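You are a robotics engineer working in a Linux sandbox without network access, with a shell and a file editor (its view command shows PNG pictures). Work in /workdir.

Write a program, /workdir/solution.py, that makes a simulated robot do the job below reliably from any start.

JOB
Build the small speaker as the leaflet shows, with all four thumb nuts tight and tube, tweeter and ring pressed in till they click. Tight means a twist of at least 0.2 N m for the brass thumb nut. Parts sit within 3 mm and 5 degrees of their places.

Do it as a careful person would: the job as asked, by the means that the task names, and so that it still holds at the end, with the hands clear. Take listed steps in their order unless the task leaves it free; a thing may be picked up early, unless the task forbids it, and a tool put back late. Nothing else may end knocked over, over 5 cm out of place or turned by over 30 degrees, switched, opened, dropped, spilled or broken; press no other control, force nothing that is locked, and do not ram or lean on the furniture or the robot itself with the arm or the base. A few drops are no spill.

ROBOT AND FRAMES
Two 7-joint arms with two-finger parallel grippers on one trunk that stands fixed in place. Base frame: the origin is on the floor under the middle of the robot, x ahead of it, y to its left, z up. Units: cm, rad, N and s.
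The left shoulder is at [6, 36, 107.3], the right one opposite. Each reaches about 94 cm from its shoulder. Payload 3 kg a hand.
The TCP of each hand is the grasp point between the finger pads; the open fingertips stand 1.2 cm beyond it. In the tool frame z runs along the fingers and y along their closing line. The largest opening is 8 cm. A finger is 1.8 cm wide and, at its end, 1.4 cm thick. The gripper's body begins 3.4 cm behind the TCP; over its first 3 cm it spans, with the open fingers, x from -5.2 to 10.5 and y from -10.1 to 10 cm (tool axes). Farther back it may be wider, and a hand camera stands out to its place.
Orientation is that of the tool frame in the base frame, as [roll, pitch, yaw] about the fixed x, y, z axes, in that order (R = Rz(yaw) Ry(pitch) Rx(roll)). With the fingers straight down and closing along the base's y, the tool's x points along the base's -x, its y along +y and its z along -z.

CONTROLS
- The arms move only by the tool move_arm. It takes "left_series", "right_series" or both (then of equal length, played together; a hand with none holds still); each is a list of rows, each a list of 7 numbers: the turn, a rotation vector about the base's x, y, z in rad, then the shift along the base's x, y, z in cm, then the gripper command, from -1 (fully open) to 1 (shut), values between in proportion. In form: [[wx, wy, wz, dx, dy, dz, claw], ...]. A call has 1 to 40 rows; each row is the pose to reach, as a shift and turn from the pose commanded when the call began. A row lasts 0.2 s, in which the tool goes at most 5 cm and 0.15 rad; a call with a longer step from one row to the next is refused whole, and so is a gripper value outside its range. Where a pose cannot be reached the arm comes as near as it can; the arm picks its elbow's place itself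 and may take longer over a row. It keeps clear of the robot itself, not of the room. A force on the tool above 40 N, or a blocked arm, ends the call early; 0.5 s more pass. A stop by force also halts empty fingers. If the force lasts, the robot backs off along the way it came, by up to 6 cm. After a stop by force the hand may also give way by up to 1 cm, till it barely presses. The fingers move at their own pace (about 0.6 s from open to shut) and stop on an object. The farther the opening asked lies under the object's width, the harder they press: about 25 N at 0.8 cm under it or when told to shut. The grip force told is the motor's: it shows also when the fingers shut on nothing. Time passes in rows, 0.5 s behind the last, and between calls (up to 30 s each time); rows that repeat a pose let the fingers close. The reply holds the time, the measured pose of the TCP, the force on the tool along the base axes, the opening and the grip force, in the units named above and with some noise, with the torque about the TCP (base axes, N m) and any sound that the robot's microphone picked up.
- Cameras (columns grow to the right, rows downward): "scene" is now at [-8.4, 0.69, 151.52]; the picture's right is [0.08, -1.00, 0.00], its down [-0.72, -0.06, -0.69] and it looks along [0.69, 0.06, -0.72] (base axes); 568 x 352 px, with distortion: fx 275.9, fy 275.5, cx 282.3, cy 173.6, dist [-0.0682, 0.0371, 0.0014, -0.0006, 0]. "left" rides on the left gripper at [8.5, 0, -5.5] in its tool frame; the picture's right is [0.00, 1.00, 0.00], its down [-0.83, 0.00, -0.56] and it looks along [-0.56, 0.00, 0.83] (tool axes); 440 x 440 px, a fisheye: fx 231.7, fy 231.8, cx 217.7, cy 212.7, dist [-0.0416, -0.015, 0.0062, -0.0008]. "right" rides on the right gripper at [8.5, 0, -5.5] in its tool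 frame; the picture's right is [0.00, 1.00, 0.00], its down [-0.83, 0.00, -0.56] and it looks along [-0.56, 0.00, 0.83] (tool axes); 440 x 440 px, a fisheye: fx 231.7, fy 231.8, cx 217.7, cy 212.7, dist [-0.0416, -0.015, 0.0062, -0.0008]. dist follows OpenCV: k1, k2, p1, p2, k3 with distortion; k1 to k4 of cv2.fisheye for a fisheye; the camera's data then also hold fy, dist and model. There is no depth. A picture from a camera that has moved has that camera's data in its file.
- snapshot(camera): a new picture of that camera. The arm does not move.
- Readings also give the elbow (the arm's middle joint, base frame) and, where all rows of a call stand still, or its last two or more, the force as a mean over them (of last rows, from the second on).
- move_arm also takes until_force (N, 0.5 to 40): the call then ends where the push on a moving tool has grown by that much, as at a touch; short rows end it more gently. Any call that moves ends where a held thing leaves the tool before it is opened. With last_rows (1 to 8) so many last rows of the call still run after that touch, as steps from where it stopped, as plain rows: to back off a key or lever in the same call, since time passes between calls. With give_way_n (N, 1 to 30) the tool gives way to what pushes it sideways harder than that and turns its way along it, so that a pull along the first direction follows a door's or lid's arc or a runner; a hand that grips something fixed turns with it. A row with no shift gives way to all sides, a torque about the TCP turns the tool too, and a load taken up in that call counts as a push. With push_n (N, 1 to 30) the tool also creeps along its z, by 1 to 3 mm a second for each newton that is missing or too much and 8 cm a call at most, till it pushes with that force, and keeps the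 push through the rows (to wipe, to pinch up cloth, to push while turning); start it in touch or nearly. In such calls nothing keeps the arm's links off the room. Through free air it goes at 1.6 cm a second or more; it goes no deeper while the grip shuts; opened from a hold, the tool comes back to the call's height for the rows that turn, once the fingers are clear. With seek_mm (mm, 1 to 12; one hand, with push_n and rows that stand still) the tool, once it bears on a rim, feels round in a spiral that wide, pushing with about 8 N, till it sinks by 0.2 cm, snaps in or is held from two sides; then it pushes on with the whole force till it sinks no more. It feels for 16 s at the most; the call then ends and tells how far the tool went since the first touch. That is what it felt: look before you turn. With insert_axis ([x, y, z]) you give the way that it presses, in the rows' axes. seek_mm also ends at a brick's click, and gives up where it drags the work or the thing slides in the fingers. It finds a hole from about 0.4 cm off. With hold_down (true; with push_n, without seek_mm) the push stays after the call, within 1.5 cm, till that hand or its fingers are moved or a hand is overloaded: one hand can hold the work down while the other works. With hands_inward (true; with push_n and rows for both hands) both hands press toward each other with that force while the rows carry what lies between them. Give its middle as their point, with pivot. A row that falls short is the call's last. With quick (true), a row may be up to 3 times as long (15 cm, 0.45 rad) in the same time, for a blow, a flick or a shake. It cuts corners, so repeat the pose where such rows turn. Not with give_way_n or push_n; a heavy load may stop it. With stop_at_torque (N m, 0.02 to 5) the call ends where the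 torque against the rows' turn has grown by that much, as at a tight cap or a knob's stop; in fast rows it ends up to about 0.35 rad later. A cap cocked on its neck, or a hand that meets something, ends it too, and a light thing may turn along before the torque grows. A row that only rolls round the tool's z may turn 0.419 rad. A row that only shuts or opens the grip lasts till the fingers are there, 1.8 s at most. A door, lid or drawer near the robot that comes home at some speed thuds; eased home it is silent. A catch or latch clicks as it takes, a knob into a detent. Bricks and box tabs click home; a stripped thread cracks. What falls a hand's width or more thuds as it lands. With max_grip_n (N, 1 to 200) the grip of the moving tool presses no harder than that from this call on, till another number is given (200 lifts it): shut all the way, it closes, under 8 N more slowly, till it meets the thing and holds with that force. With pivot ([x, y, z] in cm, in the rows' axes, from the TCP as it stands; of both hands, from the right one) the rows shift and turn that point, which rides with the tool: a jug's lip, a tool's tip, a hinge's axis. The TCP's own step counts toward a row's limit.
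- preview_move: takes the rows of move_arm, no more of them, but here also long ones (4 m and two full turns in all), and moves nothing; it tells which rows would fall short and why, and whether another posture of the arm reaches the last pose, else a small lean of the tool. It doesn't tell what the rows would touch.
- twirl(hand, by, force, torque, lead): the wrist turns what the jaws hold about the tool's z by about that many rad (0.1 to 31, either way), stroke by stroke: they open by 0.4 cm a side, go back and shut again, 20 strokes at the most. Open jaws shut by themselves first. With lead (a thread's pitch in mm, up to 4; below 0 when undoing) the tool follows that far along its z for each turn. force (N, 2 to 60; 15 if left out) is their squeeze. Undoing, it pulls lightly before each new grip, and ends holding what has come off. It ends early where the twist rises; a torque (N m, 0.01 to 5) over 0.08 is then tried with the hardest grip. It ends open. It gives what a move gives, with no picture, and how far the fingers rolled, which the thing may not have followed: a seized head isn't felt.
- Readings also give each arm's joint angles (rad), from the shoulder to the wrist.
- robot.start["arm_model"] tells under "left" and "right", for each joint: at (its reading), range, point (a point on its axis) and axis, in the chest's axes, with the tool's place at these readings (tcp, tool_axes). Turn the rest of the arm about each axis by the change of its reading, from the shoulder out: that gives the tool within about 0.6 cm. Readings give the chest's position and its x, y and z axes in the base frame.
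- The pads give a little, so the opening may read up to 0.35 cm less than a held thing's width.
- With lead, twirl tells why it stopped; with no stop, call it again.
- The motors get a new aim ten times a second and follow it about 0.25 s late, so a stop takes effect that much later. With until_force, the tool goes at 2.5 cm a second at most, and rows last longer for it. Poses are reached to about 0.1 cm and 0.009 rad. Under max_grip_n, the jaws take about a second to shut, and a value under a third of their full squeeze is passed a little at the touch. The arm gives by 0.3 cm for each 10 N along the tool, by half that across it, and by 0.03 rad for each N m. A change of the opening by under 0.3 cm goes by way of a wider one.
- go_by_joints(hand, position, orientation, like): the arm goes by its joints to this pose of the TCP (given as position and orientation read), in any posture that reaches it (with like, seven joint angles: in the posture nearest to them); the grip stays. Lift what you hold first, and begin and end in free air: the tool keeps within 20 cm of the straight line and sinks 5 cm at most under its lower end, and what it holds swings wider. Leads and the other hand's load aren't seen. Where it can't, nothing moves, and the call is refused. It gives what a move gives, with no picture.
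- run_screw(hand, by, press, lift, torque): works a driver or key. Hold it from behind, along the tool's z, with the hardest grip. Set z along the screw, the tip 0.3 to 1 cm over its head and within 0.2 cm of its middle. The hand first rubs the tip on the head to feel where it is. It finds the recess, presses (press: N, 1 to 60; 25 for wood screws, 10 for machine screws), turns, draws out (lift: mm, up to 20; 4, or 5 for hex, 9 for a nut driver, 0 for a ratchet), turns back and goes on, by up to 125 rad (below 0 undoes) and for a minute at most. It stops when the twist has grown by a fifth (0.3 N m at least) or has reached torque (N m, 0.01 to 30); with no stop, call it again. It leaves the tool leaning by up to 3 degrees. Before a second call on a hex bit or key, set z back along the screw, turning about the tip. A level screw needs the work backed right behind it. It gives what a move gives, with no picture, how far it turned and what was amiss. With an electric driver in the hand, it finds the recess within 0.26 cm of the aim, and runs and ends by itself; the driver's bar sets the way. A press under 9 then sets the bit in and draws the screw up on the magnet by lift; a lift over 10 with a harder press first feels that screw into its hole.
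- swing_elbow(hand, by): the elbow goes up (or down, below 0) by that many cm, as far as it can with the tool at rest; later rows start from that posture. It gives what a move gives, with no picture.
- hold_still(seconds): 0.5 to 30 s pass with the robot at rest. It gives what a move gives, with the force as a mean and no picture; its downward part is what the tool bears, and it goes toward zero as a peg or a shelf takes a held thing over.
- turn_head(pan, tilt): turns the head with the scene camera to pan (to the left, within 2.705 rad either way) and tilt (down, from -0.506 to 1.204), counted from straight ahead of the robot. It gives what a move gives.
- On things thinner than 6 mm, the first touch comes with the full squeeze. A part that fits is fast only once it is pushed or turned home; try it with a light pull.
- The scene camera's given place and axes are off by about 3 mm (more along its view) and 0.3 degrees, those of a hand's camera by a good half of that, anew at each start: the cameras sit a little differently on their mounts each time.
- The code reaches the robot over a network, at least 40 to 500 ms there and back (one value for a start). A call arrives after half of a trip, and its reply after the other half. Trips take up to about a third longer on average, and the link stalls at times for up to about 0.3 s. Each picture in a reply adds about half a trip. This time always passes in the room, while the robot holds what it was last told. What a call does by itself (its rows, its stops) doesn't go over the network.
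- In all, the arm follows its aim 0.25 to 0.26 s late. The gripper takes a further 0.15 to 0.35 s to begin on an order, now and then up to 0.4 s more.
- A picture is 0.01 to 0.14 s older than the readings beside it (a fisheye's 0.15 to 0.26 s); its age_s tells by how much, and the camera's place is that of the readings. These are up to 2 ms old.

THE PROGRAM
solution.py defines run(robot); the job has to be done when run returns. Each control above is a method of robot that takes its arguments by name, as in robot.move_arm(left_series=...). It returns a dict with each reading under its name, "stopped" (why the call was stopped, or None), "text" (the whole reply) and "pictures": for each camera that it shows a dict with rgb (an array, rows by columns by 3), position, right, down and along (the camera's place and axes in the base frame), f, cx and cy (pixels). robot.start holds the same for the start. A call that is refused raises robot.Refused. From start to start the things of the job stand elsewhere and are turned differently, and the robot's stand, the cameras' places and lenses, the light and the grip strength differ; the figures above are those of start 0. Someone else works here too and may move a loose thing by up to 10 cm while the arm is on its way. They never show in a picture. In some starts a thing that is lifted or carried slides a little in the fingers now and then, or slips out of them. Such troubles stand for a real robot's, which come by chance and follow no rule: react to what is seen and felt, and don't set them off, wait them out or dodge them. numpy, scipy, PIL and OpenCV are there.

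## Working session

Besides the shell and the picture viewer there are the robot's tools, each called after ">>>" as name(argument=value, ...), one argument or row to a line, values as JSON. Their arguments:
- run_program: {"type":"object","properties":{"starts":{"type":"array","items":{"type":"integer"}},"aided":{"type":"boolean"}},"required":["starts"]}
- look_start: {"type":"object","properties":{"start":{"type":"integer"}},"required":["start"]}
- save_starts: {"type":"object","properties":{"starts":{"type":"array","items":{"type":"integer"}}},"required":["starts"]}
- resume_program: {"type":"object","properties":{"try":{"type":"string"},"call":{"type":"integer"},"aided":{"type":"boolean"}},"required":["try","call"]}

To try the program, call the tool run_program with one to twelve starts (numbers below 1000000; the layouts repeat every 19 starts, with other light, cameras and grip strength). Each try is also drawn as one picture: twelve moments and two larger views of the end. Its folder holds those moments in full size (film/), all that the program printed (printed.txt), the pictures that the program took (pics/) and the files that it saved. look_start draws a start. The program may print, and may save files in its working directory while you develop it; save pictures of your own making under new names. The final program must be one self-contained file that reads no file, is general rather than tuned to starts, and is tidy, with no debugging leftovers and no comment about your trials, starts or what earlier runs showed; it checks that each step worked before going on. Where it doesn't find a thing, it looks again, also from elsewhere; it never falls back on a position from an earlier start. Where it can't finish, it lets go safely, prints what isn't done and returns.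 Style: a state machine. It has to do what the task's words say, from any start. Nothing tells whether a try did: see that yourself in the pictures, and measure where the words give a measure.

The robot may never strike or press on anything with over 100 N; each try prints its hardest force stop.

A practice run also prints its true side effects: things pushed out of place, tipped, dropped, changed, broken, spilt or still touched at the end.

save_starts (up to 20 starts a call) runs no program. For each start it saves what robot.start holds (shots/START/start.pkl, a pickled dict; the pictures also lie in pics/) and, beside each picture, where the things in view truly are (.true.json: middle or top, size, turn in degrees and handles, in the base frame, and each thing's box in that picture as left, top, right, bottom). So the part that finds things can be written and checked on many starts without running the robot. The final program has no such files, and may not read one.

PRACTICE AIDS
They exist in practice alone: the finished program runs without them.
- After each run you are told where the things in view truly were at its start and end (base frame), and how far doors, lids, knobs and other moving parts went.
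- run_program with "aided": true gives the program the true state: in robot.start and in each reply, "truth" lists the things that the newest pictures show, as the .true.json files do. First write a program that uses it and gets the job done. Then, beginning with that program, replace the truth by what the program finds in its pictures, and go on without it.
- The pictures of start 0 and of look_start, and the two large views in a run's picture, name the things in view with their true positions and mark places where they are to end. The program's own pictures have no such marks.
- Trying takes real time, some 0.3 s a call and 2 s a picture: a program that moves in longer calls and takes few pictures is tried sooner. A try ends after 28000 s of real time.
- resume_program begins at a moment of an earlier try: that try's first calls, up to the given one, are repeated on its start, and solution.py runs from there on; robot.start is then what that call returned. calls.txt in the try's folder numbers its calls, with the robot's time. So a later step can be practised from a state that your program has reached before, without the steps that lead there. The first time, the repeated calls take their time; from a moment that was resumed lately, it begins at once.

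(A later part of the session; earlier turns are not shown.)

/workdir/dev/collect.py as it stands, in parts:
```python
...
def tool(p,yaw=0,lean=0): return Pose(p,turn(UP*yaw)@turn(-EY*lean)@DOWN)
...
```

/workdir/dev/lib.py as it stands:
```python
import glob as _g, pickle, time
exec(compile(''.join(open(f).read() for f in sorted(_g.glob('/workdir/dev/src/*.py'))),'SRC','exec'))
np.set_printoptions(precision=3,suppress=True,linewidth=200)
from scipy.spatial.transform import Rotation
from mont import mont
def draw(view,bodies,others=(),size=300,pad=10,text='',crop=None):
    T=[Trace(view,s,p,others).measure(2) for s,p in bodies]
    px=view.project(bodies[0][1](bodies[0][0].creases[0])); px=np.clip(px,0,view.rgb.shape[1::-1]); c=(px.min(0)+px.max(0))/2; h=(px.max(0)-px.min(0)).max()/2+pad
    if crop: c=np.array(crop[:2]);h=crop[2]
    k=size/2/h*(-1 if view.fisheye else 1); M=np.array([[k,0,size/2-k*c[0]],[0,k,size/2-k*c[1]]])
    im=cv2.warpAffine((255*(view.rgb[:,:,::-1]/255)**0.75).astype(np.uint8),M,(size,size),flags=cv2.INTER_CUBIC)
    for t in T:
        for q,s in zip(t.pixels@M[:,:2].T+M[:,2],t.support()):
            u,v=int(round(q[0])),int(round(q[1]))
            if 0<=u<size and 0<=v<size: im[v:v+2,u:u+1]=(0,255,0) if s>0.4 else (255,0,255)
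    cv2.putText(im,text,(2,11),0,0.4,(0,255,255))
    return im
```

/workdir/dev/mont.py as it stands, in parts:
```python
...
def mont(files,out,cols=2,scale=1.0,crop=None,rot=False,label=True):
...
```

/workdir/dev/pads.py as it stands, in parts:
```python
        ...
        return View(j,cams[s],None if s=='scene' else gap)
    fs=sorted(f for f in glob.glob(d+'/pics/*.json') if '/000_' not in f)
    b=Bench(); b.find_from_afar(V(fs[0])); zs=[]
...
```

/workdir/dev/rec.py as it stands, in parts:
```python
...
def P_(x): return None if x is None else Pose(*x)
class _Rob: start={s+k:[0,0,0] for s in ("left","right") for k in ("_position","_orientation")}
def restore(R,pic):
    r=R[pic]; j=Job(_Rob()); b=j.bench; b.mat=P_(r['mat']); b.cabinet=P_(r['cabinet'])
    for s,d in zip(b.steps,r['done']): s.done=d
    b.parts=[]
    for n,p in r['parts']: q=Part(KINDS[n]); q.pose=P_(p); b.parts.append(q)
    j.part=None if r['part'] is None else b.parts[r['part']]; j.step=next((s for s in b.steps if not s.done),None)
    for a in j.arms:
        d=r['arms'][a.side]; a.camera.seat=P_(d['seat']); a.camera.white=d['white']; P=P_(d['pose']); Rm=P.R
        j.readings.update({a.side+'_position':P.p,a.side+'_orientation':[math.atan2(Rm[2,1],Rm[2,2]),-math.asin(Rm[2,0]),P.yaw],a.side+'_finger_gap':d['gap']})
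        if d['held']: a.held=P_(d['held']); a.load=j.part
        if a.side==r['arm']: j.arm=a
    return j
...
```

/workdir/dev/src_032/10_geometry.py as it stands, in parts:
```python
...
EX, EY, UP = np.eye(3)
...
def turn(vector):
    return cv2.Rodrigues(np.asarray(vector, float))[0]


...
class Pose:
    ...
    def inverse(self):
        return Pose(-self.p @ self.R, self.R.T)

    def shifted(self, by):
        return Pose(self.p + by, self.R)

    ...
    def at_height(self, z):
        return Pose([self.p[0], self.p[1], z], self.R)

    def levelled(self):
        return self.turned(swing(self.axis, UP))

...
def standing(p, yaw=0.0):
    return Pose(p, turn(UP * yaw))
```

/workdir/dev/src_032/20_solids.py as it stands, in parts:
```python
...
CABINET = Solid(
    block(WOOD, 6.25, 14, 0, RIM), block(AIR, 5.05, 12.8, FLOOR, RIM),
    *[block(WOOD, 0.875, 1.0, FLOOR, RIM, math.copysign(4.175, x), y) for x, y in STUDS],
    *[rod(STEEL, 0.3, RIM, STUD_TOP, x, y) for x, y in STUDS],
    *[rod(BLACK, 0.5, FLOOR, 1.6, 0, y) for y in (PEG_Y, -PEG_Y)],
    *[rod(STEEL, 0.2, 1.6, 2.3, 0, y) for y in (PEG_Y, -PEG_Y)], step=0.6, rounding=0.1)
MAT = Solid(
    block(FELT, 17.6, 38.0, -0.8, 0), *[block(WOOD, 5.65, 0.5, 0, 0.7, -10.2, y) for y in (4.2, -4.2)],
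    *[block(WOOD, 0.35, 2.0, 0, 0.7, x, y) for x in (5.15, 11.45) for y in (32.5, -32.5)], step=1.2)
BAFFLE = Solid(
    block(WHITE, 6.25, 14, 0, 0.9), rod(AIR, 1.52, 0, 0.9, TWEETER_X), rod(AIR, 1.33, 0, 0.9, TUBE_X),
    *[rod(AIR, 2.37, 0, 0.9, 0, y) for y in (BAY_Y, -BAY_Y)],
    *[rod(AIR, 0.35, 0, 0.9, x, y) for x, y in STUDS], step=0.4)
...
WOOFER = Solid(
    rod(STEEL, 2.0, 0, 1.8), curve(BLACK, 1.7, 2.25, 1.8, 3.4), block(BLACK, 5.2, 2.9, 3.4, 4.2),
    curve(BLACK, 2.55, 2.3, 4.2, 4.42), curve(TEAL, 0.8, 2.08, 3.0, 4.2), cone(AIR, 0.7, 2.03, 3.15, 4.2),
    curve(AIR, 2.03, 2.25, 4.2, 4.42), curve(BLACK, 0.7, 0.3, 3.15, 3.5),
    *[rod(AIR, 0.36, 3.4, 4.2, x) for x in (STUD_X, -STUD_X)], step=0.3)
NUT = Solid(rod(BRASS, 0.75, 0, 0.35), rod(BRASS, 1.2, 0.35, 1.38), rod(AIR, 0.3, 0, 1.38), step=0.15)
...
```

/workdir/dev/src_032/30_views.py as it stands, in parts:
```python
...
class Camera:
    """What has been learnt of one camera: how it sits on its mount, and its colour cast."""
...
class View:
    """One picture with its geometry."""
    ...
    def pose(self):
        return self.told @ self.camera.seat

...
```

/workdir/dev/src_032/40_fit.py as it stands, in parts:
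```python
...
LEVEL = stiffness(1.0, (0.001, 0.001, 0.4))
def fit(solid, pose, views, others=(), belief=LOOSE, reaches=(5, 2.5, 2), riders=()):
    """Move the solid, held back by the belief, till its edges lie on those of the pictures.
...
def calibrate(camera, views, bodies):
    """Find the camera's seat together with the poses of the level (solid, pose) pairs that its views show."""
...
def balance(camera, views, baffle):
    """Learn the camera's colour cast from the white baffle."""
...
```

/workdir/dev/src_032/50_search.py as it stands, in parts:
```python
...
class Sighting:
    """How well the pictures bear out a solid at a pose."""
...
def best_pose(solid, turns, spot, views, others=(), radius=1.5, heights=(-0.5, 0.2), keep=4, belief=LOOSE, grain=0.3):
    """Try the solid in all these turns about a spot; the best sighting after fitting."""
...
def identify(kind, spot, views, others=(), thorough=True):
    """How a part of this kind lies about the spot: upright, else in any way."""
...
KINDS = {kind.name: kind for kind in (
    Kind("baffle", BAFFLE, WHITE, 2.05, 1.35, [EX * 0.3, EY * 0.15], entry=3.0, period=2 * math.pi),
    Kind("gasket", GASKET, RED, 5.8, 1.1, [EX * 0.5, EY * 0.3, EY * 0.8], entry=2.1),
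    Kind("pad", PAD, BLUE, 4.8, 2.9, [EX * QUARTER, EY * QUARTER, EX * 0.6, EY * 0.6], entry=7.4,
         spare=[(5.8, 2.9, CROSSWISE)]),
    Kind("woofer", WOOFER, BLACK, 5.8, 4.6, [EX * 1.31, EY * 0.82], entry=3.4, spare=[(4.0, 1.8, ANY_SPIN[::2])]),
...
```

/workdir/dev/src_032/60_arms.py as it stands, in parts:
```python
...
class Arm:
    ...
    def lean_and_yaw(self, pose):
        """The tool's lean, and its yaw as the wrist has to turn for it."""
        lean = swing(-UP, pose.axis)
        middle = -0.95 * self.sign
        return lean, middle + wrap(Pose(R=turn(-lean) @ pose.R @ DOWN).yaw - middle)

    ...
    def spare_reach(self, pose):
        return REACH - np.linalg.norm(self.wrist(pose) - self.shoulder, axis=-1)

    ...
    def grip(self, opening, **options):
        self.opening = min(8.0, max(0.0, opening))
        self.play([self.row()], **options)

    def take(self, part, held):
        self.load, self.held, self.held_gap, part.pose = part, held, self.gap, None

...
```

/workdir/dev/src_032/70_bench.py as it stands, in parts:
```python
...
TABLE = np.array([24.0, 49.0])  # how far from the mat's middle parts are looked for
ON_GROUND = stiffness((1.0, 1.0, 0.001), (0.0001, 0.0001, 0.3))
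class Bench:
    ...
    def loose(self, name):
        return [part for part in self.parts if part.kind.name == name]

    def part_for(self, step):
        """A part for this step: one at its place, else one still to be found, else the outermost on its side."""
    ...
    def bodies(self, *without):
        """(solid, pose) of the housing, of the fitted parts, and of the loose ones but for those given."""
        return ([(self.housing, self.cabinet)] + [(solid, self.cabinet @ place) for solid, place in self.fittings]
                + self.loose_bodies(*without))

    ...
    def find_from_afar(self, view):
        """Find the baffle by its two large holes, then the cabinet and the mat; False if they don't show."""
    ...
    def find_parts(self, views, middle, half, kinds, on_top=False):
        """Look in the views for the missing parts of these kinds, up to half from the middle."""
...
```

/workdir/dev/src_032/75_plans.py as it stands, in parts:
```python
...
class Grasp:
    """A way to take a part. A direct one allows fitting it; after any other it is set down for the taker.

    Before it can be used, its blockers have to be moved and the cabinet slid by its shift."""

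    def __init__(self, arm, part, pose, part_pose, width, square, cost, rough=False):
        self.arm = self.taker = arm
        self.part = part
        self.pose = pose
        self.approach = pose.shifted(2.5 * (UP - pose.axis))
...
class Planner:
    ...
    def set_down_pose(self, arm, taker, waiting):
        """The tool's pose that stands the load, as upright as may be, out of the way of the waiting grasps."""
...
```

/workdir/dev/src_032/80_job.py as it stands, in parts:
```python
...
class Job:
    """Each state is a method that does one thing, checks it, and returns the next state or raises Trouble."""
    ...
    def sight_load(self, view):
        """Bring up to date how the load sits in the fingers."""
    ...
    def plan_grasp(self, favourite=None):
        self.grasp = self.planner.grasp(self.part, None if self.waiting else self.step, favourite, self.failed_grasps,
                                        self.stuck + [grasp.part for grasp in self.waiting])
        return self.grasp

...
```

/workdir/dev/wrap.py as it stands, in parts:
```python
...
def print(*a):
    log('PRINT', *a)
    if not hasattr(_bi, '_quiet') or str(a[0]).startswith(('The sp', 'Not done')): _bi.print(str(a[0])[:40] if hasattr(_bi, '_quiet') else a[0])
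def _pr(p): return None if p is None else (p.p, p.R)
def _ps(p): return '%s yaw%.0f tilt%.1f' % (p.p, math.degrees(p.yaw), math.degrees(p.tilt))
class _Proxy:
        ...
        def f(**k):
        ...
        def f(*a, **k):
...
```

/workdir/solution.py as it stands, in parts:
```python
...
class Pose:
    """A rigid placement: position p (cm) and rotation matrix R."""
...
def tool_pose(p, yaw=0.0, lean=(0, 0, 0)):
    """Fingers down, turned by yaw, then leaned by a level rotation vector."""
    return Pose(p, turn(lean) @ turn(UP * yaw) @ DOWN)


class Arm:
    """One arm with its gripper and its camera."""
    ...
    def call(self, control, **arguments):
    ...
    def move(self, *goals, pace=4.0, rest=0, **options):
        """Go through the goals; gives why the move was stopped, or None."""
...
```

```bash
cd /workdir/dev; cat > un.py <<'E'
"""rebuild a Job from an unaided run's pictures: j,V=load(folder)"""
from rec import *
from rec import _Rob
import glob,json,sys
def load(d):
    j=Job(_Rob()); b=j.bench; cams={a.side:a.camera for a in j.arms}; cams['scene']=Camera()
    fs=sorted(f for f in glob.glob(d+'/pics/*.json') if '/000_' not in f)
    def V(f,gap=8.0):
        if isinstance(f,int): f,=[x for x in fs if '/%03d_'%f in x[len(d):]]
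        p=json.load(open(f)); p['rgb']=cv2.imread(f[:-4]+'png')[:,:,::-1]; s=f[:-5].split('_')[-1]
        return View(p,cams[s],None if s=='scene' else gap)
    b.find_from_afar(V(fs[0])); zs=[]; sv=[]
    for s in('right','left'):
        a=[f for f in fs if s in f]; vs=[V(f) for f in a[:5]]; B=b.loose('baffle')[0]; bp=B.pose
        seen=best_pose(BAFFLE,[bp.R,bp.R@turn(UP*math.pi)],bp.p,vs[1:4],radius=2,heights=(-1.6,-.8,0,.8),belief=LEVEL)
        c=fit(CABINET,b.cabinet.shifted(seen.pose.p-bp.p),vs,belief=ON_GROUND,reaches=(8,4))
        c,p=calibrate(cams[s],vs,[(CABINET,c),(BAFFLE,seen.pose)]); balance(cams[s],vs,p); zs.append(c.p[2])
        b.mat=b.mat.shifted(c.p-b.cabinet.p); b.cabinet,B.pose=c,p; sv+=[V(f) for f in a[5:9]]
    b.cabinet=b.cabinet.levelled().at_height(np.mean(zs)); b.mat=fit(MAT,b.mat.at_height(np.mean(zs)),sv,b.bodies(),ON_GROUND)
    b.find_parts(sv,b.mat.p,TABLE,KINDS.values())
    for a in j.arms: put(j,a,a.rest)
    return j,V
def put(j,a,P,gap=8.0):
    R=P.R; j.readings.update({a.side+'_position':P.p,a.side+'_orientation':[math.atan2(R[2,1],R[2,2]),-math.asin(R[2,0]),P.yaw],a.side+'_finger_gap':gap}); a.aim=P
def done(j,n):
    b=j.bench
    for s in b.steps[:n]:
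        if not s.done: b.parts.remove(b.part_for(s)); s.done=True
    j.step=b.steps[n]; j.part=b.part_for(j.step)
def ps(p): return '%s yaw%.0f tilt%.1f'%(p.p,math.degrees(p.yaw),math.degrees(p.tilt))
E
cat > t_w2.py <<'E'
from un import *
j,V=load('/workdir/runs/033_start5002'); b=j.bench; done(j,7); b.cabinet=standing([75.4,-2,b.cabinet.p[2]]); w=j.part; a=j.arms[0]
for pics,held in (((298,300,303),None),((310,313),None),((353,356),361),((378,380,383),388),((395,397,400),405),((413,415,418),423),((430,432,436),441),((465,467),None),((526,528),None)):
    vs=[V(k) for k in pics]; T=vs[-1].tool; spot=np.append(T([0,0,5])[:2],73.8)
    s=max(identify(w.kind,spot+d,vs,b.bodies(w)) for d in ([0,0,0],[-2,0,0],[2,0,0])); w.pose=s.pose; last=Sighting(WOOFER,s.pose,vs[-1:],b.bodies(w))
    print(pics,ps(s.pose),'e%.2f c%.2f last e%.2f c%.2f'%(s.edges,s.colour,last.edges,last.colour),'tool lean',np.round(np.append(*a.lean_and_yaw(T)),2))
    g=j.plan_grasp()
    if not g: print('  none'); continue
    print('   grasp',g.arm.side,g.pose.p,np.round(np.append(*g.arm.lean_and_yaw(g.pose)),2),'w',g.width,'cost %.1f'%g.cost,'held',g.held.p,g.held.axis,[x.kind.name for x in g.blockers])
    put(j,a,g.pose.shifted(UP*2),g.width); a.take(w,g.held)
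    if held:
        v=V(held,3.95); a.held=v.tool.shifted(-UP*2).inverse()@s.pose; print('   real held',a.held.p,a.held.axis,end=''); j.sight_load(v); print(' seen',a.held.p,a.held.axis)
    P=j.planner.set_down_pose(a,a,[]); print('   set down',P and (ps(P@a.held),np.round(np.append(*a.lean_and_yaw(P)),2))); a.load=None
E
OMP_NUM_THREADS=1 python t_w2.py
```

```text
(298, 300, 303) [ 67.509 -35.194  75.535] yaw117 tilt61.2 e0.45 c0.87 last e0.45 c0.88 tool lean [-0.14 -0.13  0.    0.48]
   grasp right [ 68.103 -34.644  76.799] [-0.1  -0.18  0.    0.48] w 4.0 cost 6.2 held [0.924 0.    1.183] [-0.924 -0.    -0.383] []
   set down ('[ 62.308 -34.372  74.947] yaw120 tilt34.4', array([ 0.29, -0.5 ,  0.  ,  0.52]))
(310, 313) [ 66.602 -35.531  76.17 ] yaw117 tilt73.4 e0.32 c0.80 last e0.27 c0.86 tool lean [ 0.03 -0.42  0.    0.5 ]
   grasp right [ 67.444 -34.901  77.241] [-0.19  0.02  0.    0.47] w 4.0 cost 5.9 held [0.924 0.    1.183] [-0.924  0.    -0.383] []
   set down ('[ 62.308 -34.372  74.947] yaw120 tilt34.4', array([ 0.29, -0.5 ,  0.  ,  0.52]))
(353, 356) [ 67.821 -35.114  75.902] yaw118 tilt76.5 e0.45 c0.90 last e0.39 c0.89 tool lean [-0.07  0.14  0.    0.49]
   grasp right [ 68.792 -34.602  76.925] [-0.07  0.14  0.    0.49] w 4.0 cost 5.9 held [0.924 0.    1.183] [-0.924 -0.    -0.383] []
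   real held [ 0.93  -0.054  1.234] [-0.923 -0.005 -0.385] seen [ 0.745 -0.023  1.232] [-0.923 -0.008 -0.385]
   set down ('[ 62.308 -34.371  74.947] yaw120 tilt34.4', array([ 0.29, -0.5 ,  0.  ,  0.53]))
(378, 380, 383) [ 60.385 -33.735  75.769] yaw150 tilt75.9 e0.60 c0.96 last e0.45 c0.92 tool lean [-0.13  0.07  0.    1.04]
   grasp right [ 60.927 -32.793  76.804] [-0.13  0.07  0.    1.05] w 4.0 cost 5.9 held [0.924 0.    1.183] [-0.924 -0.    -0.383] []
   real held [ 1.004 -0.029  1.055] [-0.924  0.002 -0.381] seen [ 0.886 -0.007  1.048] [-0.925 -0.002 -0.381]
   set down ('[ 64.281 -36.313  74.948] yaw150 tilt34.4', array([ 0.5 , -0.29,  0.  ,  1.05]))
(395, 397, 400) [ 64.721 -35.849  75.679] yaw127 tilt66.7 e0.47 c0.91 last e0.41 c0.88 tool lean [ 0.09  0.05 -0.    0.63]
   grasp right [ 65.522 -35.411  76.871] [ 0.09  0.05 -0.    0.64] w 4.0 cost 5.9 held [0.924 0.    1.183] [-0.924  0.    -0.383] []
   real held [0.873 0.015 1.157] [-0.923  0.    -0.385] seen [0.837 0.006 1.153] [-0.923  0.001 -0.384]
   set down ('[ 59.778 -36.359  74.947] yaw150 tilt34.4', array([ 0.5 , -0.29,  0.  ,  1.04]))
(413, 415, 418) [ 60.571 -35.113  75.802] yaw149 tilt75.9 e0.57 c0.96 last e0.48 c0.92 tool lean [-0.13  0.08  0.    1.03]
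   grasp right [ 61.129 -34.18   76.837] [-0.13  0.07  0.    1.03] w 4.0 cost 5.9 held [0.924 0.    1.183] [-0.924  0.    -0.383] []
   real held [ 0.944 -0.007  1.184] [-0.924 -0.003 -0.383] seen [0.874 0.014 1.176] [-0.924 -0.007 -0.382]
   set down ('[ 66.825 -35.825  74.948] yaw120 tilt34.4', array([ 0.29, -0.5 ,  0.  ,  0.53]))
(430, 432, 436) [ 67.8   -35.297  75.825] yaw120 tilt76.3 e0.45 c0.90 last e0.41 c0.90 tool lean [-0.08  0.13  0.    0.53]
   grasp right [ 68.743 -34.743  76.853] [-0.08  0.13  0.    0.53] w 4.0 cost 5.9 held [0.924 0.    1.183] [-0.924  0.    -0.383] []
   real held [0.696 0.05  1.159] [-0.922  0.002 -0.387] seen [0.689 0.041 1.158] [-0.922  0.003 -0.387]
   set down ('[ 62.308 -34.371  74.947] yaw120 tilt34.4', array([ 0.29, -0.5 ,  0.  ,  0.52]))
(465, 467) [ 60.746 -35.451  75.789] yaw61 tilt76.1 e0.55 c0.92 last e0.50 c0.87 tool lean [ 0.3   0.52 -0.    1.04]
   grasp right [ 61.703 -35.973  76.821] [ 0.07  0.13 -0.   -0.5 ] w 4.0 cost 5.9 held [0.924 0.    1.183] [-0.924 -0.    -0.383] []
   set down ('[ 66.824 -35.824  74.948] yaw120 tilt34.4', array([ 0.29, -0.5 ,  0.  ,  0.52]))
(526, 528) [ 68.144 -35.062  75.788] yaw121 tilt76.3 e0.46 c0.90 last e0.47 c0.90 tool lean [-0.3   0.52  0.   -1.05]
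   grasp right [ 69.084 -34.503  76.815] [-0.08  0.13  0.    0.53] w 4.0 cost 5.9 held [0.924 0.    1.183] [-0.924  0.    -0.383] []
   set down ('[ 63.824 -35.856  74.948] yaw120 tilt34.4', array([ 0.29, -0.5 ,  0.  ,  0.52]))
```

```bash
cd /workdir/dev; cat xC.py; echo ------; cat t_right.py; cat > xD.py <<'E'

def run(robot):
    R = {**robot.start, "clicks": 0}; a = Arm(robot, R, "right"); l = Arm(robot, R, "left"); a.opening = 0
    def show(tag, r=None, a=a):
        extra = '|'.join(x for x in R['text'].split('\n') if x and not x.startswith(('left_', 'right_', 't:', 'chest', 'head')))[:330]
        print(tag, 't%.0f' % R['t'], np.round(a.pose.p, 1), np.round(R[a.side + '_joint angles'], 2), np.round(R[a.side + '_elbow']), extra)
    def go(tag, *P, a=a):
        try: a.move(*P)
        except Trouble as e: tag += ' SHORT'
        show(tag, a=a)
    def home(tag, a, like):
        try: a.call('go_by_joints', hand=a.side, position=R[a.side + '_position'], orientation=R[a.side + '_orientation'], like=like); a.aim = a.pose; show(tag, a=a)
        except robot.Refused as e: print(tag, 'refused', e)
    show('start'); show('left', a=l)
    print([j['range'] for j in robot.start['arm_model']['right']['joints']] if 'arm_model' in robot.start and 'joints' in robot.start['arm_model']['right'] else '')
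    G = Pose([73.8, 4.5, 89], a.pose.R)
    go('carry', a.pose.at_height(90), G)
    try: a.call('swing_elbow', hand='right', by=15); a.aim = a.pose; show('swing')
    except robot.Refused as e: print('refused', e)
    go('again', G)
    go('rest', a.pose.at_height(100), a.rest)
    home('home', a, [-0.1, -0.45, 0, 2.4, 0, 1.2, -0.1])
    go('goal', G.at_height(100), G)
    for k in range(3):
        go('w1', a.pose.at_height(92), tool_pose([66, -30, 88], 2.2))
        go('w2', tool_pose([70, -5, 92], -0.5))
        go('rest', a.pose.at_height(100), a.rest)
    home('home', a, [-0.1, -0.45, 0, 2.4, 0, 1.2, -0.1])
    go('w3', tool_pose([60, -20, 100], 0.5))
    home('home at work', a, [0.3, 0.3, 0, 1.9, 0, 0.95, -0.2])
    home('left home', l, [0.1, -0.45, 0, 2.4, 0, 1.2, 0.1])
E
cat src/[1-6]*.py xD.py > ../solution.py; python - <<'E'
import pickle
s=pickle.load(open('/workdir/shots/0/start.pkl','rb')); print(s['arm_model']['right'])
for n in range(0,19,2):
    s=pickle.load(open(f'/workdir/shots/{n}/start.pkl','rb')); print(s['right_position'],s['right_joint angles'],s['right_elbow'],s['left_elbow'])
E
```

```text
def run(robot):
    import pickle
    readings = {**robot.start, "clicks": 0}
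    arms = [Arm(robot, readings, s) for s in ("right", "left")]
    for arm in arms[::-1]:
        arm.move(arm.pose.at_height(max(arm.pose.p[2], 100)), arm.rest)
    rng = np.random.default_rng(int(robot.start['pictures']['scene']['f']*1000)); out = []
    while len(out) < 450:
        arm = arms[len(out) % 2]
        a = rng.uniform(0, 6.28); l = rng.uniform(0.1, 0.95)
        pose = tool_pose([rng.uniform(46, 88), arm.sign * rng.uniform(-15, 50), 76], rng.uniform(-3.14, 3.14), np.array([math.cos(a), math.sin(a), 0]) * l)
        if not arm.reaches(pose): continue
        poses = arm.way(arm.aim, [pose.at_height(90), pose]); poses = poses[::-1][::4][::-1]
        rows = [arm.row(turn_of(p.R @ arm.aim.R.T), p.p - arm.aim.p) for p in poses]
        try: r = robot.preview_move(**{arm.side + '_series': rows})
        except robot.Refused as e: r = dict(text='REF ' + str(e))
        out.append((arm.side, pose.p, pose.R, len(rows), {k: v for k, v in r.items() if k != 'pictures'}))
    pickle.dump(out, open('prev.pkl', 'wb'))
------
"""t_right.py seed0 seed1 [kinds]: one step with its part dropped in a random pose"""
import sys; ARGS=sys.argv[1:]
exec(open('/workdir/dev/fake.py').read().split("if __name__")[0])
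class Stop(BaseException): pass
J=[]; names=ARGS[2:] or ['board','pad','gasket','woofer','nut','tube','tweeter','ring','baffle']
for seed in range(int(ARGS[0]),int(ARGS[1])):
    name=names[seed%len(names)]; d=f'/tmp/fake/r{seed}'; os.makedirs(d,exist_ok=True); os.chdir(d)
    f=Fake(seed,[]); f.W=[]; rng=f.rng; steps=leaflet(); k=int(rng.choice([i for i,s in enumerate(steps) if s.kind.name==name]))
    f.cab.pose=f.cab.pose.shifted(-EX*min(5,max(0,f.cab.pose.p[0]-74)))
    for st in steps[:k]:
        b=[b for b in f.B if b.solid is st.kind.solid and not b.fixed][0]; b.pose=f.cab.pose@st.place; b.fixed=True; b.turns=50; b.snapped=True
    b=[b for b in f.B if b.solid is steps[k].kind.solid and not b.fixed][0]
    while True:
        at=b.pose.p+(f.cab.pose(steps[k].place.p)-b.pose.p)*rng.uniform(0,1); spot=at+rng.normal(0,3,3)*[1,1,0]
        if (abs(f.cab.pose.local(spot))[:2]>CABINET.high[:2]+(b.solid.high[:2] if name=='baffle' else b.solid.radius)).any() and (abs(f.mat.pose.local(spot))[:2]<TABLE-2).all(): break
    q=rng.normal(size=3); R=turn(unit(q)*rng.uniform(0.5,3.14)) if name!='baffle' else turn(UP*rng.normal(0,0.1))@b.pose.R
    if os.environ.get('FLIP'): R=turn(UP*rng.uniform(0,6))@turn(EX*3.1)
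    if os.environ.get('INSIDE'): R=turn(UP*rng.uniform(0,6))@turn(EX*math.pi*(seed%2)); spot=f.cab.pose([rng.uniform(-.8,.8),rng.choice([-1,1])*rng.uniform(3,5.5),3])
    b.pose=Pose(spot-R@b.solid.middle,R); f.drop(b); tilt=math.degrees(b.pose.tilt)
    def find_bench(self):
        J[:]=[self]; be=self.bench; be.mat=f.mat.pose; be.cabinet=f.cab.pose; be.parts=[]
        for s in be.steps[:k]: s.done=True
        for o in f.B[1:]:
            if not o.fixed:
                p=Part([x for x in KINDS.values() if x.solid is o.solid][0]); be.parts.append(p)
                if o is b: p.last_seen=at+UP*10
                else: p.pose=o.pose
        for arm in self.arms[::-1]: arm.move(arm.pose.at_height(max(arm.pose.p[2], 100)), arm.rest)
        return self.choose
    Job.find_bench=find_bench
    if not hasattr(Job,'_c'):
        _choose=Job.choose; Job._c=1
        Job.choose=lambda self: None if self.bench.steps[k].done and (b.fixed or name!='nut') else _choose(self)
    out=[]; 
    def print(*a): log('PRINT',*a); out.append(str(a[0]).split(': ')[-1].replace('the ','')[:400] if not str(a[0]).startswith('Not done') else 'NOT DONE')
    run(f); L=open('log.txt').read()
    _bi.print(seed,name,'tilt%.0f'%tilt,'ok' if J[0].bench.steps[k].done else 'FAIL','' if b.fixed else 'other','sd%d'%L.count('== set_down'),f.W or '',';'.join('%s*%d'%(x,len(list(g))) for x,g in itertools.groupby(out[:-2])),out[-1].split(' calls')[0],flush=True)
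{'at': [0.55606, -0.27716, 0.15167, 2.33071, 0.04695, 1.08559, 0.68068], 'range': [[-2.86234, 2.86234], [-1.72788, 1.72788], [-2.86234, 2.86234], [0.10472, 3.03687], [-2.86234, 2.86234], [-0.57596, 3.12414], [-3.64774, 2.07694]], 'point': [[6.0, -36.0, 0.0], [6.0, -36.0, 0.0], [-1.34, -40.56, 30.39], [4.66, -35.36, 32.63], [33.81, -11.28, 22.0], [33.81, -11.28, 22.0], [40.65, -5.75, 11.3]], 'axis': [[0.0, 0.0, 1.0], [-0.5279, 0.8493, 0.0], [-0.2323, -0.1444, 0.9619], [-0.6452, 0.7629, -0.0413], [0.6876, 0.5563, -0.4666], [-0.6289, 0.7775, 0.0002], [-0.0003, 0.0, -1.0]], 'slides': [False, False, False, False, False, False, False], 'tcp': [40.65, -5.75, 1.3], 'tool_axes': [[-1.0, 0.0004, 0.0003], [0.0004, 1.0, 0.0], [-0.0003, 0.0, -1.0]]}
[40.66, -5.78, 108.61] [0.557, -0.278, 0.152, 2.33, 0.047, 1.086, 0.681] [4.75, -35.44, 139.85] [4.28, 35.89, 140.06]
[52.27, -11.09, 101.28] [0.36, 0.002, 0.133, 2.225, 0.0, 0.915, 0.494] [13.6, -31.93, 138.72] [14.32, 35.64, 138.73]
[57.31, -18.23, 110.02] [0.257, -0.035, 0.077, 2.033, 0.003, 1.143, 0.332] [12.58, -33.74, 139.21] [12.71, 34.78, 139.48]
[58.58, -23.36, 101.26] [0.148, 0.045, 0.087, 2.173, -0.005, 0.925, 0.241] [15.17, -34.04, 138.29] [16.87, 33.03, 138.15]
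[48.25, -18.22, 100.93] [0.304, -0.187, 0.094, 2.452, 0.023, 0.876, 0.38] [7.85, -34.69, 139.95] [10.47, 36.03, 139.72]
[65.71, -18.23, 107.29] [0.222, 0.227, 0.075, 1.768, -0.019, 1.147, 0.302] [20.72, -32.18, 136.28] [4.92, 34.94, 140.25]
[65.04, -18.45, 110.03] [0.22, 0.188, 0.077, 1.749, -0.016, 1.204, 0.3] [19.38, -32.2, 136.67] [2.53, 36.09, 139.92]
[55.18, -24.08, 104.28] [0.143, -0.091, 0.093, 2.253, 0.01, 0.981, 0.23] [10.92, -34.56, 139.36] [12.86, 34.35, 139.11]
[53.42, -15.35, 100.19] [0.328, -0.005, 0.084, 2.265, 0.0, 0.881, 0.41] [13.56, -32.87, 138.78] [12.16, 35.39, 139.38]
[52.91, -20.76, 105.05] [0.215, -0.138, 0.098, 2.285, 0.016, 0.995, 0.302] [9.51, -34.46, 139.67] [16.33, 33.7, 138.32]
```

>>> resume_program(
  try="033_start317",
  call=507,
)

```text
start 317: the program ran to its end; ended at 1327 s after 19 calls; force stops 0; side effects: speaker guide is still touched; picture: runs/034_start317/film.png
truly, at the start (base frame, cm): open speaker cabinet middle [76.5, 2.3, 79.3], turned -90.0 degrees; crossover board middle [60.3, 31.5, 74.7], turned -75.0 degrees; speaker baffle middle [59.0, 2.3, 74.9], turned -90.0 degrees; damping pad middle [62.8, 22.8, 75.0], turned 143.0 degrees; fibre gasket middle [77.5, 34.8, 74.6], turned -90.0 degrees; small woofer middle [81.1, 24.1, 76.0], turned 99.0 degrees; damping pad middle [53.9, -38.7, 74.7], turned 32.0 degrees; fibre gasket middle [77.5, -30.2, 74.6], turned -90.0 degrees; small woofer middle [78.0, -19.2, 76.0], turned -93.0 degrees; brass thumb nut middle [71.5, 28.0, 74.5], turned 2.0 degrees; brass thumb nut middle [62.1, 41.3, 74.0], turned 8.0 degrees; brass thumb nut middle [83.8, -38.9, 73.7], turned 0.0 degrees; brass thumb nut middle [88.9, -26.7, 74.2], turned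 97.0 degrees; dome tweeter middle [65.5, -37.9, 75.1], turned -68.0 degrees; waveguide ring middle [65.5, -24.2, 74.4], turned -35.0 degrees; bass tube middle [54.2, 43.9, 75.2], turned 162.0 degrees
truly, at the end (base frame, cm): open speaker cabinet middle [71.4, 4.5, 79.3], turned -92.0 degrees; crossover board middle [71.4, 4.5, 76.3], turned -92.0 degrees; speaker baffle middle [71.4, 4.6, 82.2], turned -92.0 degrees; damping pad middle [71.8, 13.0, 76.2], turned 88.0 degrees; fibre gasket middle [71.7, 13.0, 82.8], turned -92.0 degrees; small woofer middle [71.7, 13.0, 81.8], turned 88.0 degrees; damping pad middle [71.2, -3.9, 76.2], turned 87.0 degrees; fibre gasket middle [71.2, -4.0, 82.8], turned -92.0 degrees; small woofer middle [71.2, -3.9, 81.8], turned -92.0 degrees; brass thumb nut middle [75.8, 12.9, 84.6], turned 145.0 degrees; brass thumb nut middle [67.6, 13.2, 84.6], turned -46.0 degrees; brass thumb nut middle [67.1, -3.8, 84.6], turned -87.0 degrees; brass thumb nut middle [75.3, -4.1, 84.6], turned -20.0 degrees; dome tweeter middle [73.8, 4.5, 83.0], turned 32.0 degrees; waveguide ring middle [60.0, -20.1, 99.0], turned -30.0 degrees; bass tube middle [68.5, 4.7, 81.4], turned 149.0 degrees
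-4.189]
rest SHORT t1275 [72.  -2.9 92.1] [ 2.86 -1.45 -1.58  1.25 -1.45  1.6   0.55] [ 38. -37. 111.] right hand out of reach, approached as far as the arm can: row 1 (row 1: joint 1 at its end (1 is at the shoulder); short by 1.0 cm and 0.0 rad)|right joints allow a turn about the tool's z of: [1.396, -4.189]
home refused it found no way there; nothing moved
goal SHORT t1276 [72.  -2.9 92.1] [ 2.86 -1.45 -1.58  1.25 -1.45  1.6   0.55] [ 38. -37. 111.] right hand out of reach, approached as far as the arm can: row 1 (row 1: joint 1 at its end (1 is at the shoulder); short by 3.6 cm and 0.0 rad)|right joints allow a turn about the tool's z of: [1.396, -4.189]
w1 t1280 [ 66.3 -29.5  87.9] [ 2.09 -1.46 -1.61  1.9  -1.47  1.5  -1.35] [ 29. -59. 111.] right joints allow a turn about the tool's z of: [3.84, -2.269]
w2 t1285 [70.1 -5.  92. ] [ 2.74 -1.34 -1.69  1.42 -1.32  1.49  1.49] [ 38. -41. 113.] right joints allow a turn about the tool's z of: [0.524, -5.061]
rest t1289 [ 42. -40. 108.] [ 1.34 -1.44 -0.98  2.5  -1.01  1.8   0.8 ] [  6. -67. 116.] right joints allow a turn about the tool's z of: [3.142, -4.538]
w1 t1294 [ 65.8 -30.2  87.8] [ 2.07 -1.44 -1.61  1.92 -1.47  1.48 -1.36] [ 28. -60. 111.] right joints allow a turn about the tool's z of: [3.491, -2.269]
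w2 t1299 [70.  -5.  92.1] [ 2.74 -1.33 -1.69  1.42 -1.32  1.49  1.5 ] [ 38. -41. 114.] right joints allow a turn about the tool's z of: [0.524, -5.061]
rest t1303 [ 41.8 -40.1 107.8] [ 1.32 -1.45 -0.99  2.51 -1.01  1.79  0.8 ] [  5. -68. 116.] right joints allow a turn about the tool's z of: [3.142, -4.538]
w1 t1308 [ 66.1 -30.   88.1] [ 2.08 -1.45 -1.61  1.91 -1.47  1.5  -1.36] [ 28. -59. 111.] right joints allow a turn about the tool's z of: [3.491, -2.269]
w2 t1313 [70. -5. 92.] [ 2.74 -1.34 -1.69  1.42 -1.32  1.49  1.5 ] [ 38. -41. 114.] right joints allow a turn about the tool's z of: [0.524, -5.061]
rest t1317 [ 42.1 -39.9 107.9] [ 1.33 -1.43 -0.99  2.5  -1.01  1.79  0.8 ] [  5. -67. 117.] right joints allow a turn about the tool's z of: [3.142, -4.538]
home t1320 [ 42.1 -39.9 107.9] [-0.31 -0.59  0.19  2.61  0.12  1.12 -0.21] [ -4. -31. 138.] 
w3 t1323 [ 59.9 -20.1  99.9] [-0.13  0.13  0.43  2.11 -0.07  0.91 -0.16] [ 18. -34. 138.] right joints allow a turn about the tool's z of: [2.269, -3.491]
home at work t1325 [ 59.9 -20.1  99.9] [ 0.29  0.12 -0.    2.11 -0.    0.91 -0.21] [ 17. -33. 138.] 
left home t1326 [ 41.8  39.9 107.8] [-0.1  -0.59 -0.    2.62 -0.01  1.12 -0.1 ] [ -5.  35. 138.]
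```

```bash
cd /workdir; head -6 runs/034_start317/printed.txt | cut -c1-330
cd dev; cat > t_w3.py <<'E'
from un import *
j,V=load('/workdir/runs/033_start5002'); b=j.bench; done(j,7); b.cabinet=standing([75.4,-2,b.cabinet.p[2]]); w=j.part; ims=[]
for pics in ((378,380,383),(430,432,436),(310,313),(465,467)):
    vs=[V(k) for k in pics]; T=vs[-1].tool; spot=np.append(T([0,0,5])[:2],73.8)
    s=max(identify(w.kind,spot+d,vs,b.bodies(w)) for d in ([0,0,0],[-2,0,0],[2,0,0]))
    for v in vs: v.rgb=np.clip(v.rgb*1.0,0,255).astype(np.uint8); im=draw(v,[(WOOFER,s.pose)],size=300); ims.append(np.clip(im*1.6,0,255).astype(np.uint8))
mont(ims,'/tmp/m.png',5)
E
OMP_NUM_THREADS=1 python t_w3.py
```

```text
start t1267 [ 65.5 -24.3  77.4] [ 2.47 -0.99 -2.22  1.89 -1.08  0.86  0.41] [ 33. -49. 121.] right joints allow a turn about the tool's z of: [1.92, -4.014]
left t1267 [ 41.8  39.9 107.9] [-0.15 -0.6   0.04  2.62  0.02  1.12 -0.13] [ -5.  34. 138.] right joints allow a turn about the tool's z of: [1.92, -4.014]

carry SHORT t1271 [71.9 -2.7 89.7] [ 2.86 -1.48 -1.6   1.26 -1.48  1.57  0.55] [ 39. -37. 110.] right hand out of reach, approached as far as the arm can: row 11 (row 11: joint 1 at its end (1 is at the shoulder); short by 3.5 cm and 0.0 rad)|right joints allow a turn about the tool's z of: [1.396, -4.189]
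swing t1272 [71.9 -2.7 89.7] [ 2.86 -1.48 -1.6   1.26 -1.48  1.57  0.55] [ 39. -37. 110.] right hand out of reach, approached as far as the arm can: row 1
again SHORT t1274 [71.9 -2.7 89.7] [ 2.86 -1.48 -1.6   1.26 -1.48  1.57  0.55] [ 39. -37. 110.] right hand out of reach, approached as far as the arm can: row 1 (row 1: joint 1 at its end (1 is at the shoulder); short by 3.8 cm and 0.0 rad)|right joints allow a turn about the tool's z of: [1.396, -4.189]
```

View /tmp/m.png

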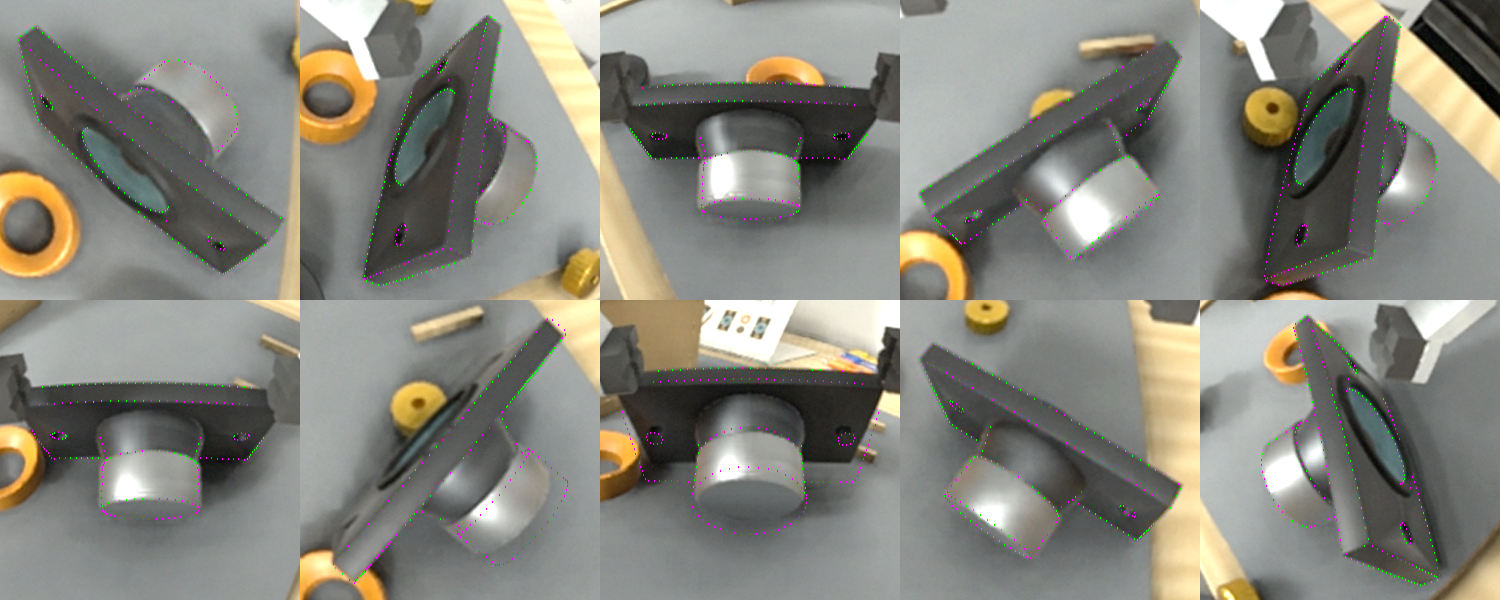

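```bash
cd /workdir/dev; cat > t_n5.py <<'E'
from un import *
j,V=load('/workdir/runs/032_start305'); b=j.bench; done(j,10); ims=[]; K=KINDS['nut']; a=j.arms[1]
for pics in ((441,443),(458,460),(473,475),(515,517),(543,545),(559,561)):
    vs=[V(k) for k in pics]; T=vs[-1].tool; spot=np.append(T([0,0,5])[:2],73.8)
    s=identify(K,spot,vs); print(pics,ps(s.pose),'e%.2f c%.2f'%(s.edges,s.colour),T.p,np.round(np.append(*a.lean_and_yaw(T)),2),'spare %.1f'%a.spare_reach(T))
    ims.append(draw(vs[-1],[(NUT,s.pose)],size=230,pad=25,text=str(pics[-1])))
for k in (451,452,552,553,569):
    v=V(k,2.35); P=v.tool@K.grip.inverse(); a.load=j.part; a.held=K.grip.inverse(); j.arm=a; j.sight_load(v); print(k,a.held.p,a.held.axis,v.tool.p,np.round(np.append(*a.lean_and_yaw(v.tool)),2),'spare %.1f'%a.spare_reach(v.tool))
    ims.append(draw(v,[(NUT,v.tool@a.held)],size=230,pad=35,text=str(k)))
mont(ims,'/tmp/m.png',6)
E
OMP_NUM_THREADS=1 python t_n5.py; sed -n 398,490p ../runs/032_start305/calls.txt | tr '\n' ';' | sed 's/ s move_arm//g; s/ s snapshot/ S/g'
```

```text
(441, 443) [68.682 23.206 73.697] yaw0 tilt1.6 e0.64 c0.91 [68.539 23.198 80.494] [ 0.01 -0.    0.   -0.01] spare 15.8
(458, 460) [73.282 21.752 73.798] yaw-0 tilt0.6 e0.65 c0.90 [72.863 21.726 80.595] [ 0.   -0.    0.   -0.07] spare 11.4
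(473, 475) [73.169 17.375 73.778] yaw-120 tilt0.6 e0.62 c0.91 [73.124 16.898 80.263] [ 0.17 -0.04  0.   -1.81] spare 9.6
(515, 517) [73.74  12.872 73.689] yaw-0 tilt1.0 e0.56 c0.90 [73.709 12.921 80.266] [-0.01 -0.03  0.   -1.03] spare 8.7
(543, 545) [73.733 12.899 73.729] yaw-60 tilt1.5 e0.60 c0.91 [73.522 12.889 80.448] [-0.    0.    0.   -1.44] spare 8.3
(559, 561) [71.75  18.566 73.761] yaw-0 tilt1.1 e0.66 c0.91 [71.465 18.725 80.502] [ 0.   -0.    0.   -0.08] spare 12.0
451 [0.115 0.01  1.821] [-0.084  0.001 -0.996] [72.518 -1.765 87.598] [ 0.   -0.    0.    1.15] spare 3.5
452 [0.083 0.011 1.841] [-0.077  0.    -0.997] [72.517 -1.766 87.605] [ 0.   -0.    0.    1.15] spare 3.5
552 [-0.063  0.016  1.7  ] [-0.  0. -1.] [71.653 -4.044 87.786] [-0.    0.    0.    1.12] spare 3.1
553 [-0.062  0.017  1.7  ] [-0.  0. -1.] [71.654 -4.036 87.794] [-0.    0.    0.    1.12] spare 3.1
569 [-0.068  0.016  1.701] [-0.  0. -1.] [71.728 -3.963 87.768] [ 0.   -0.    0.    1.12] spare 3.1
398 847.5;399 848.8;400 851.7;401 852.6;402 852.8 S;403 853.2 S;404 856.7;405 858.8;406 859.9;407 861.5;408 864.8;409 865.2 S;410 868.2;411 868.4 S;412 870.6;413 872.5;414 874.3;415 875.6;416 878.0;417 879.6;418 880.9;419 883.3;420 883.5 S;421 886.9;422 887.1 S;423 890.6;424 890.8 S;425 894.0;426 894.1 S;427 895.8;428 897.9;429 899.9;430 901.2;431 904.5;432 905.8;433 907.0;434 909.8;435 910.0 S;436 913.4;437 913.5 S;438 917.0;439 917.2 S;440 922.2;441 926.6;442 926.8 S;443 928.1;444 929.6;445 930.9;446 932.6;447 934.6;448 936.5;449 936.6 S;450 938.9;451 939.1 S;452 940.4;453 941.9;454 943.2;455 944.2;456 946.0;457 947.8;458 948.0 S;459 952.3;460 956.9;461 957.1 S;462 960.2;463 961.5;464 961.7 S;465 966.6;466 966.8 S;467 968.9;468 970.8;469 972.6;470 973.9;471 975.2;472 976.5;473 980.1;474 980.3 S;475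 983.4;476 983.6 S;477 986.2;478 986.3 S;479 988.9;480 989.1 S;481 991.7;482 991.9 S;483 995.1;484 995.3 S;485 997.9;486 998.1 S;487 1003.1;488 1003.3 S;489 1006.2;490 1007.3;
```

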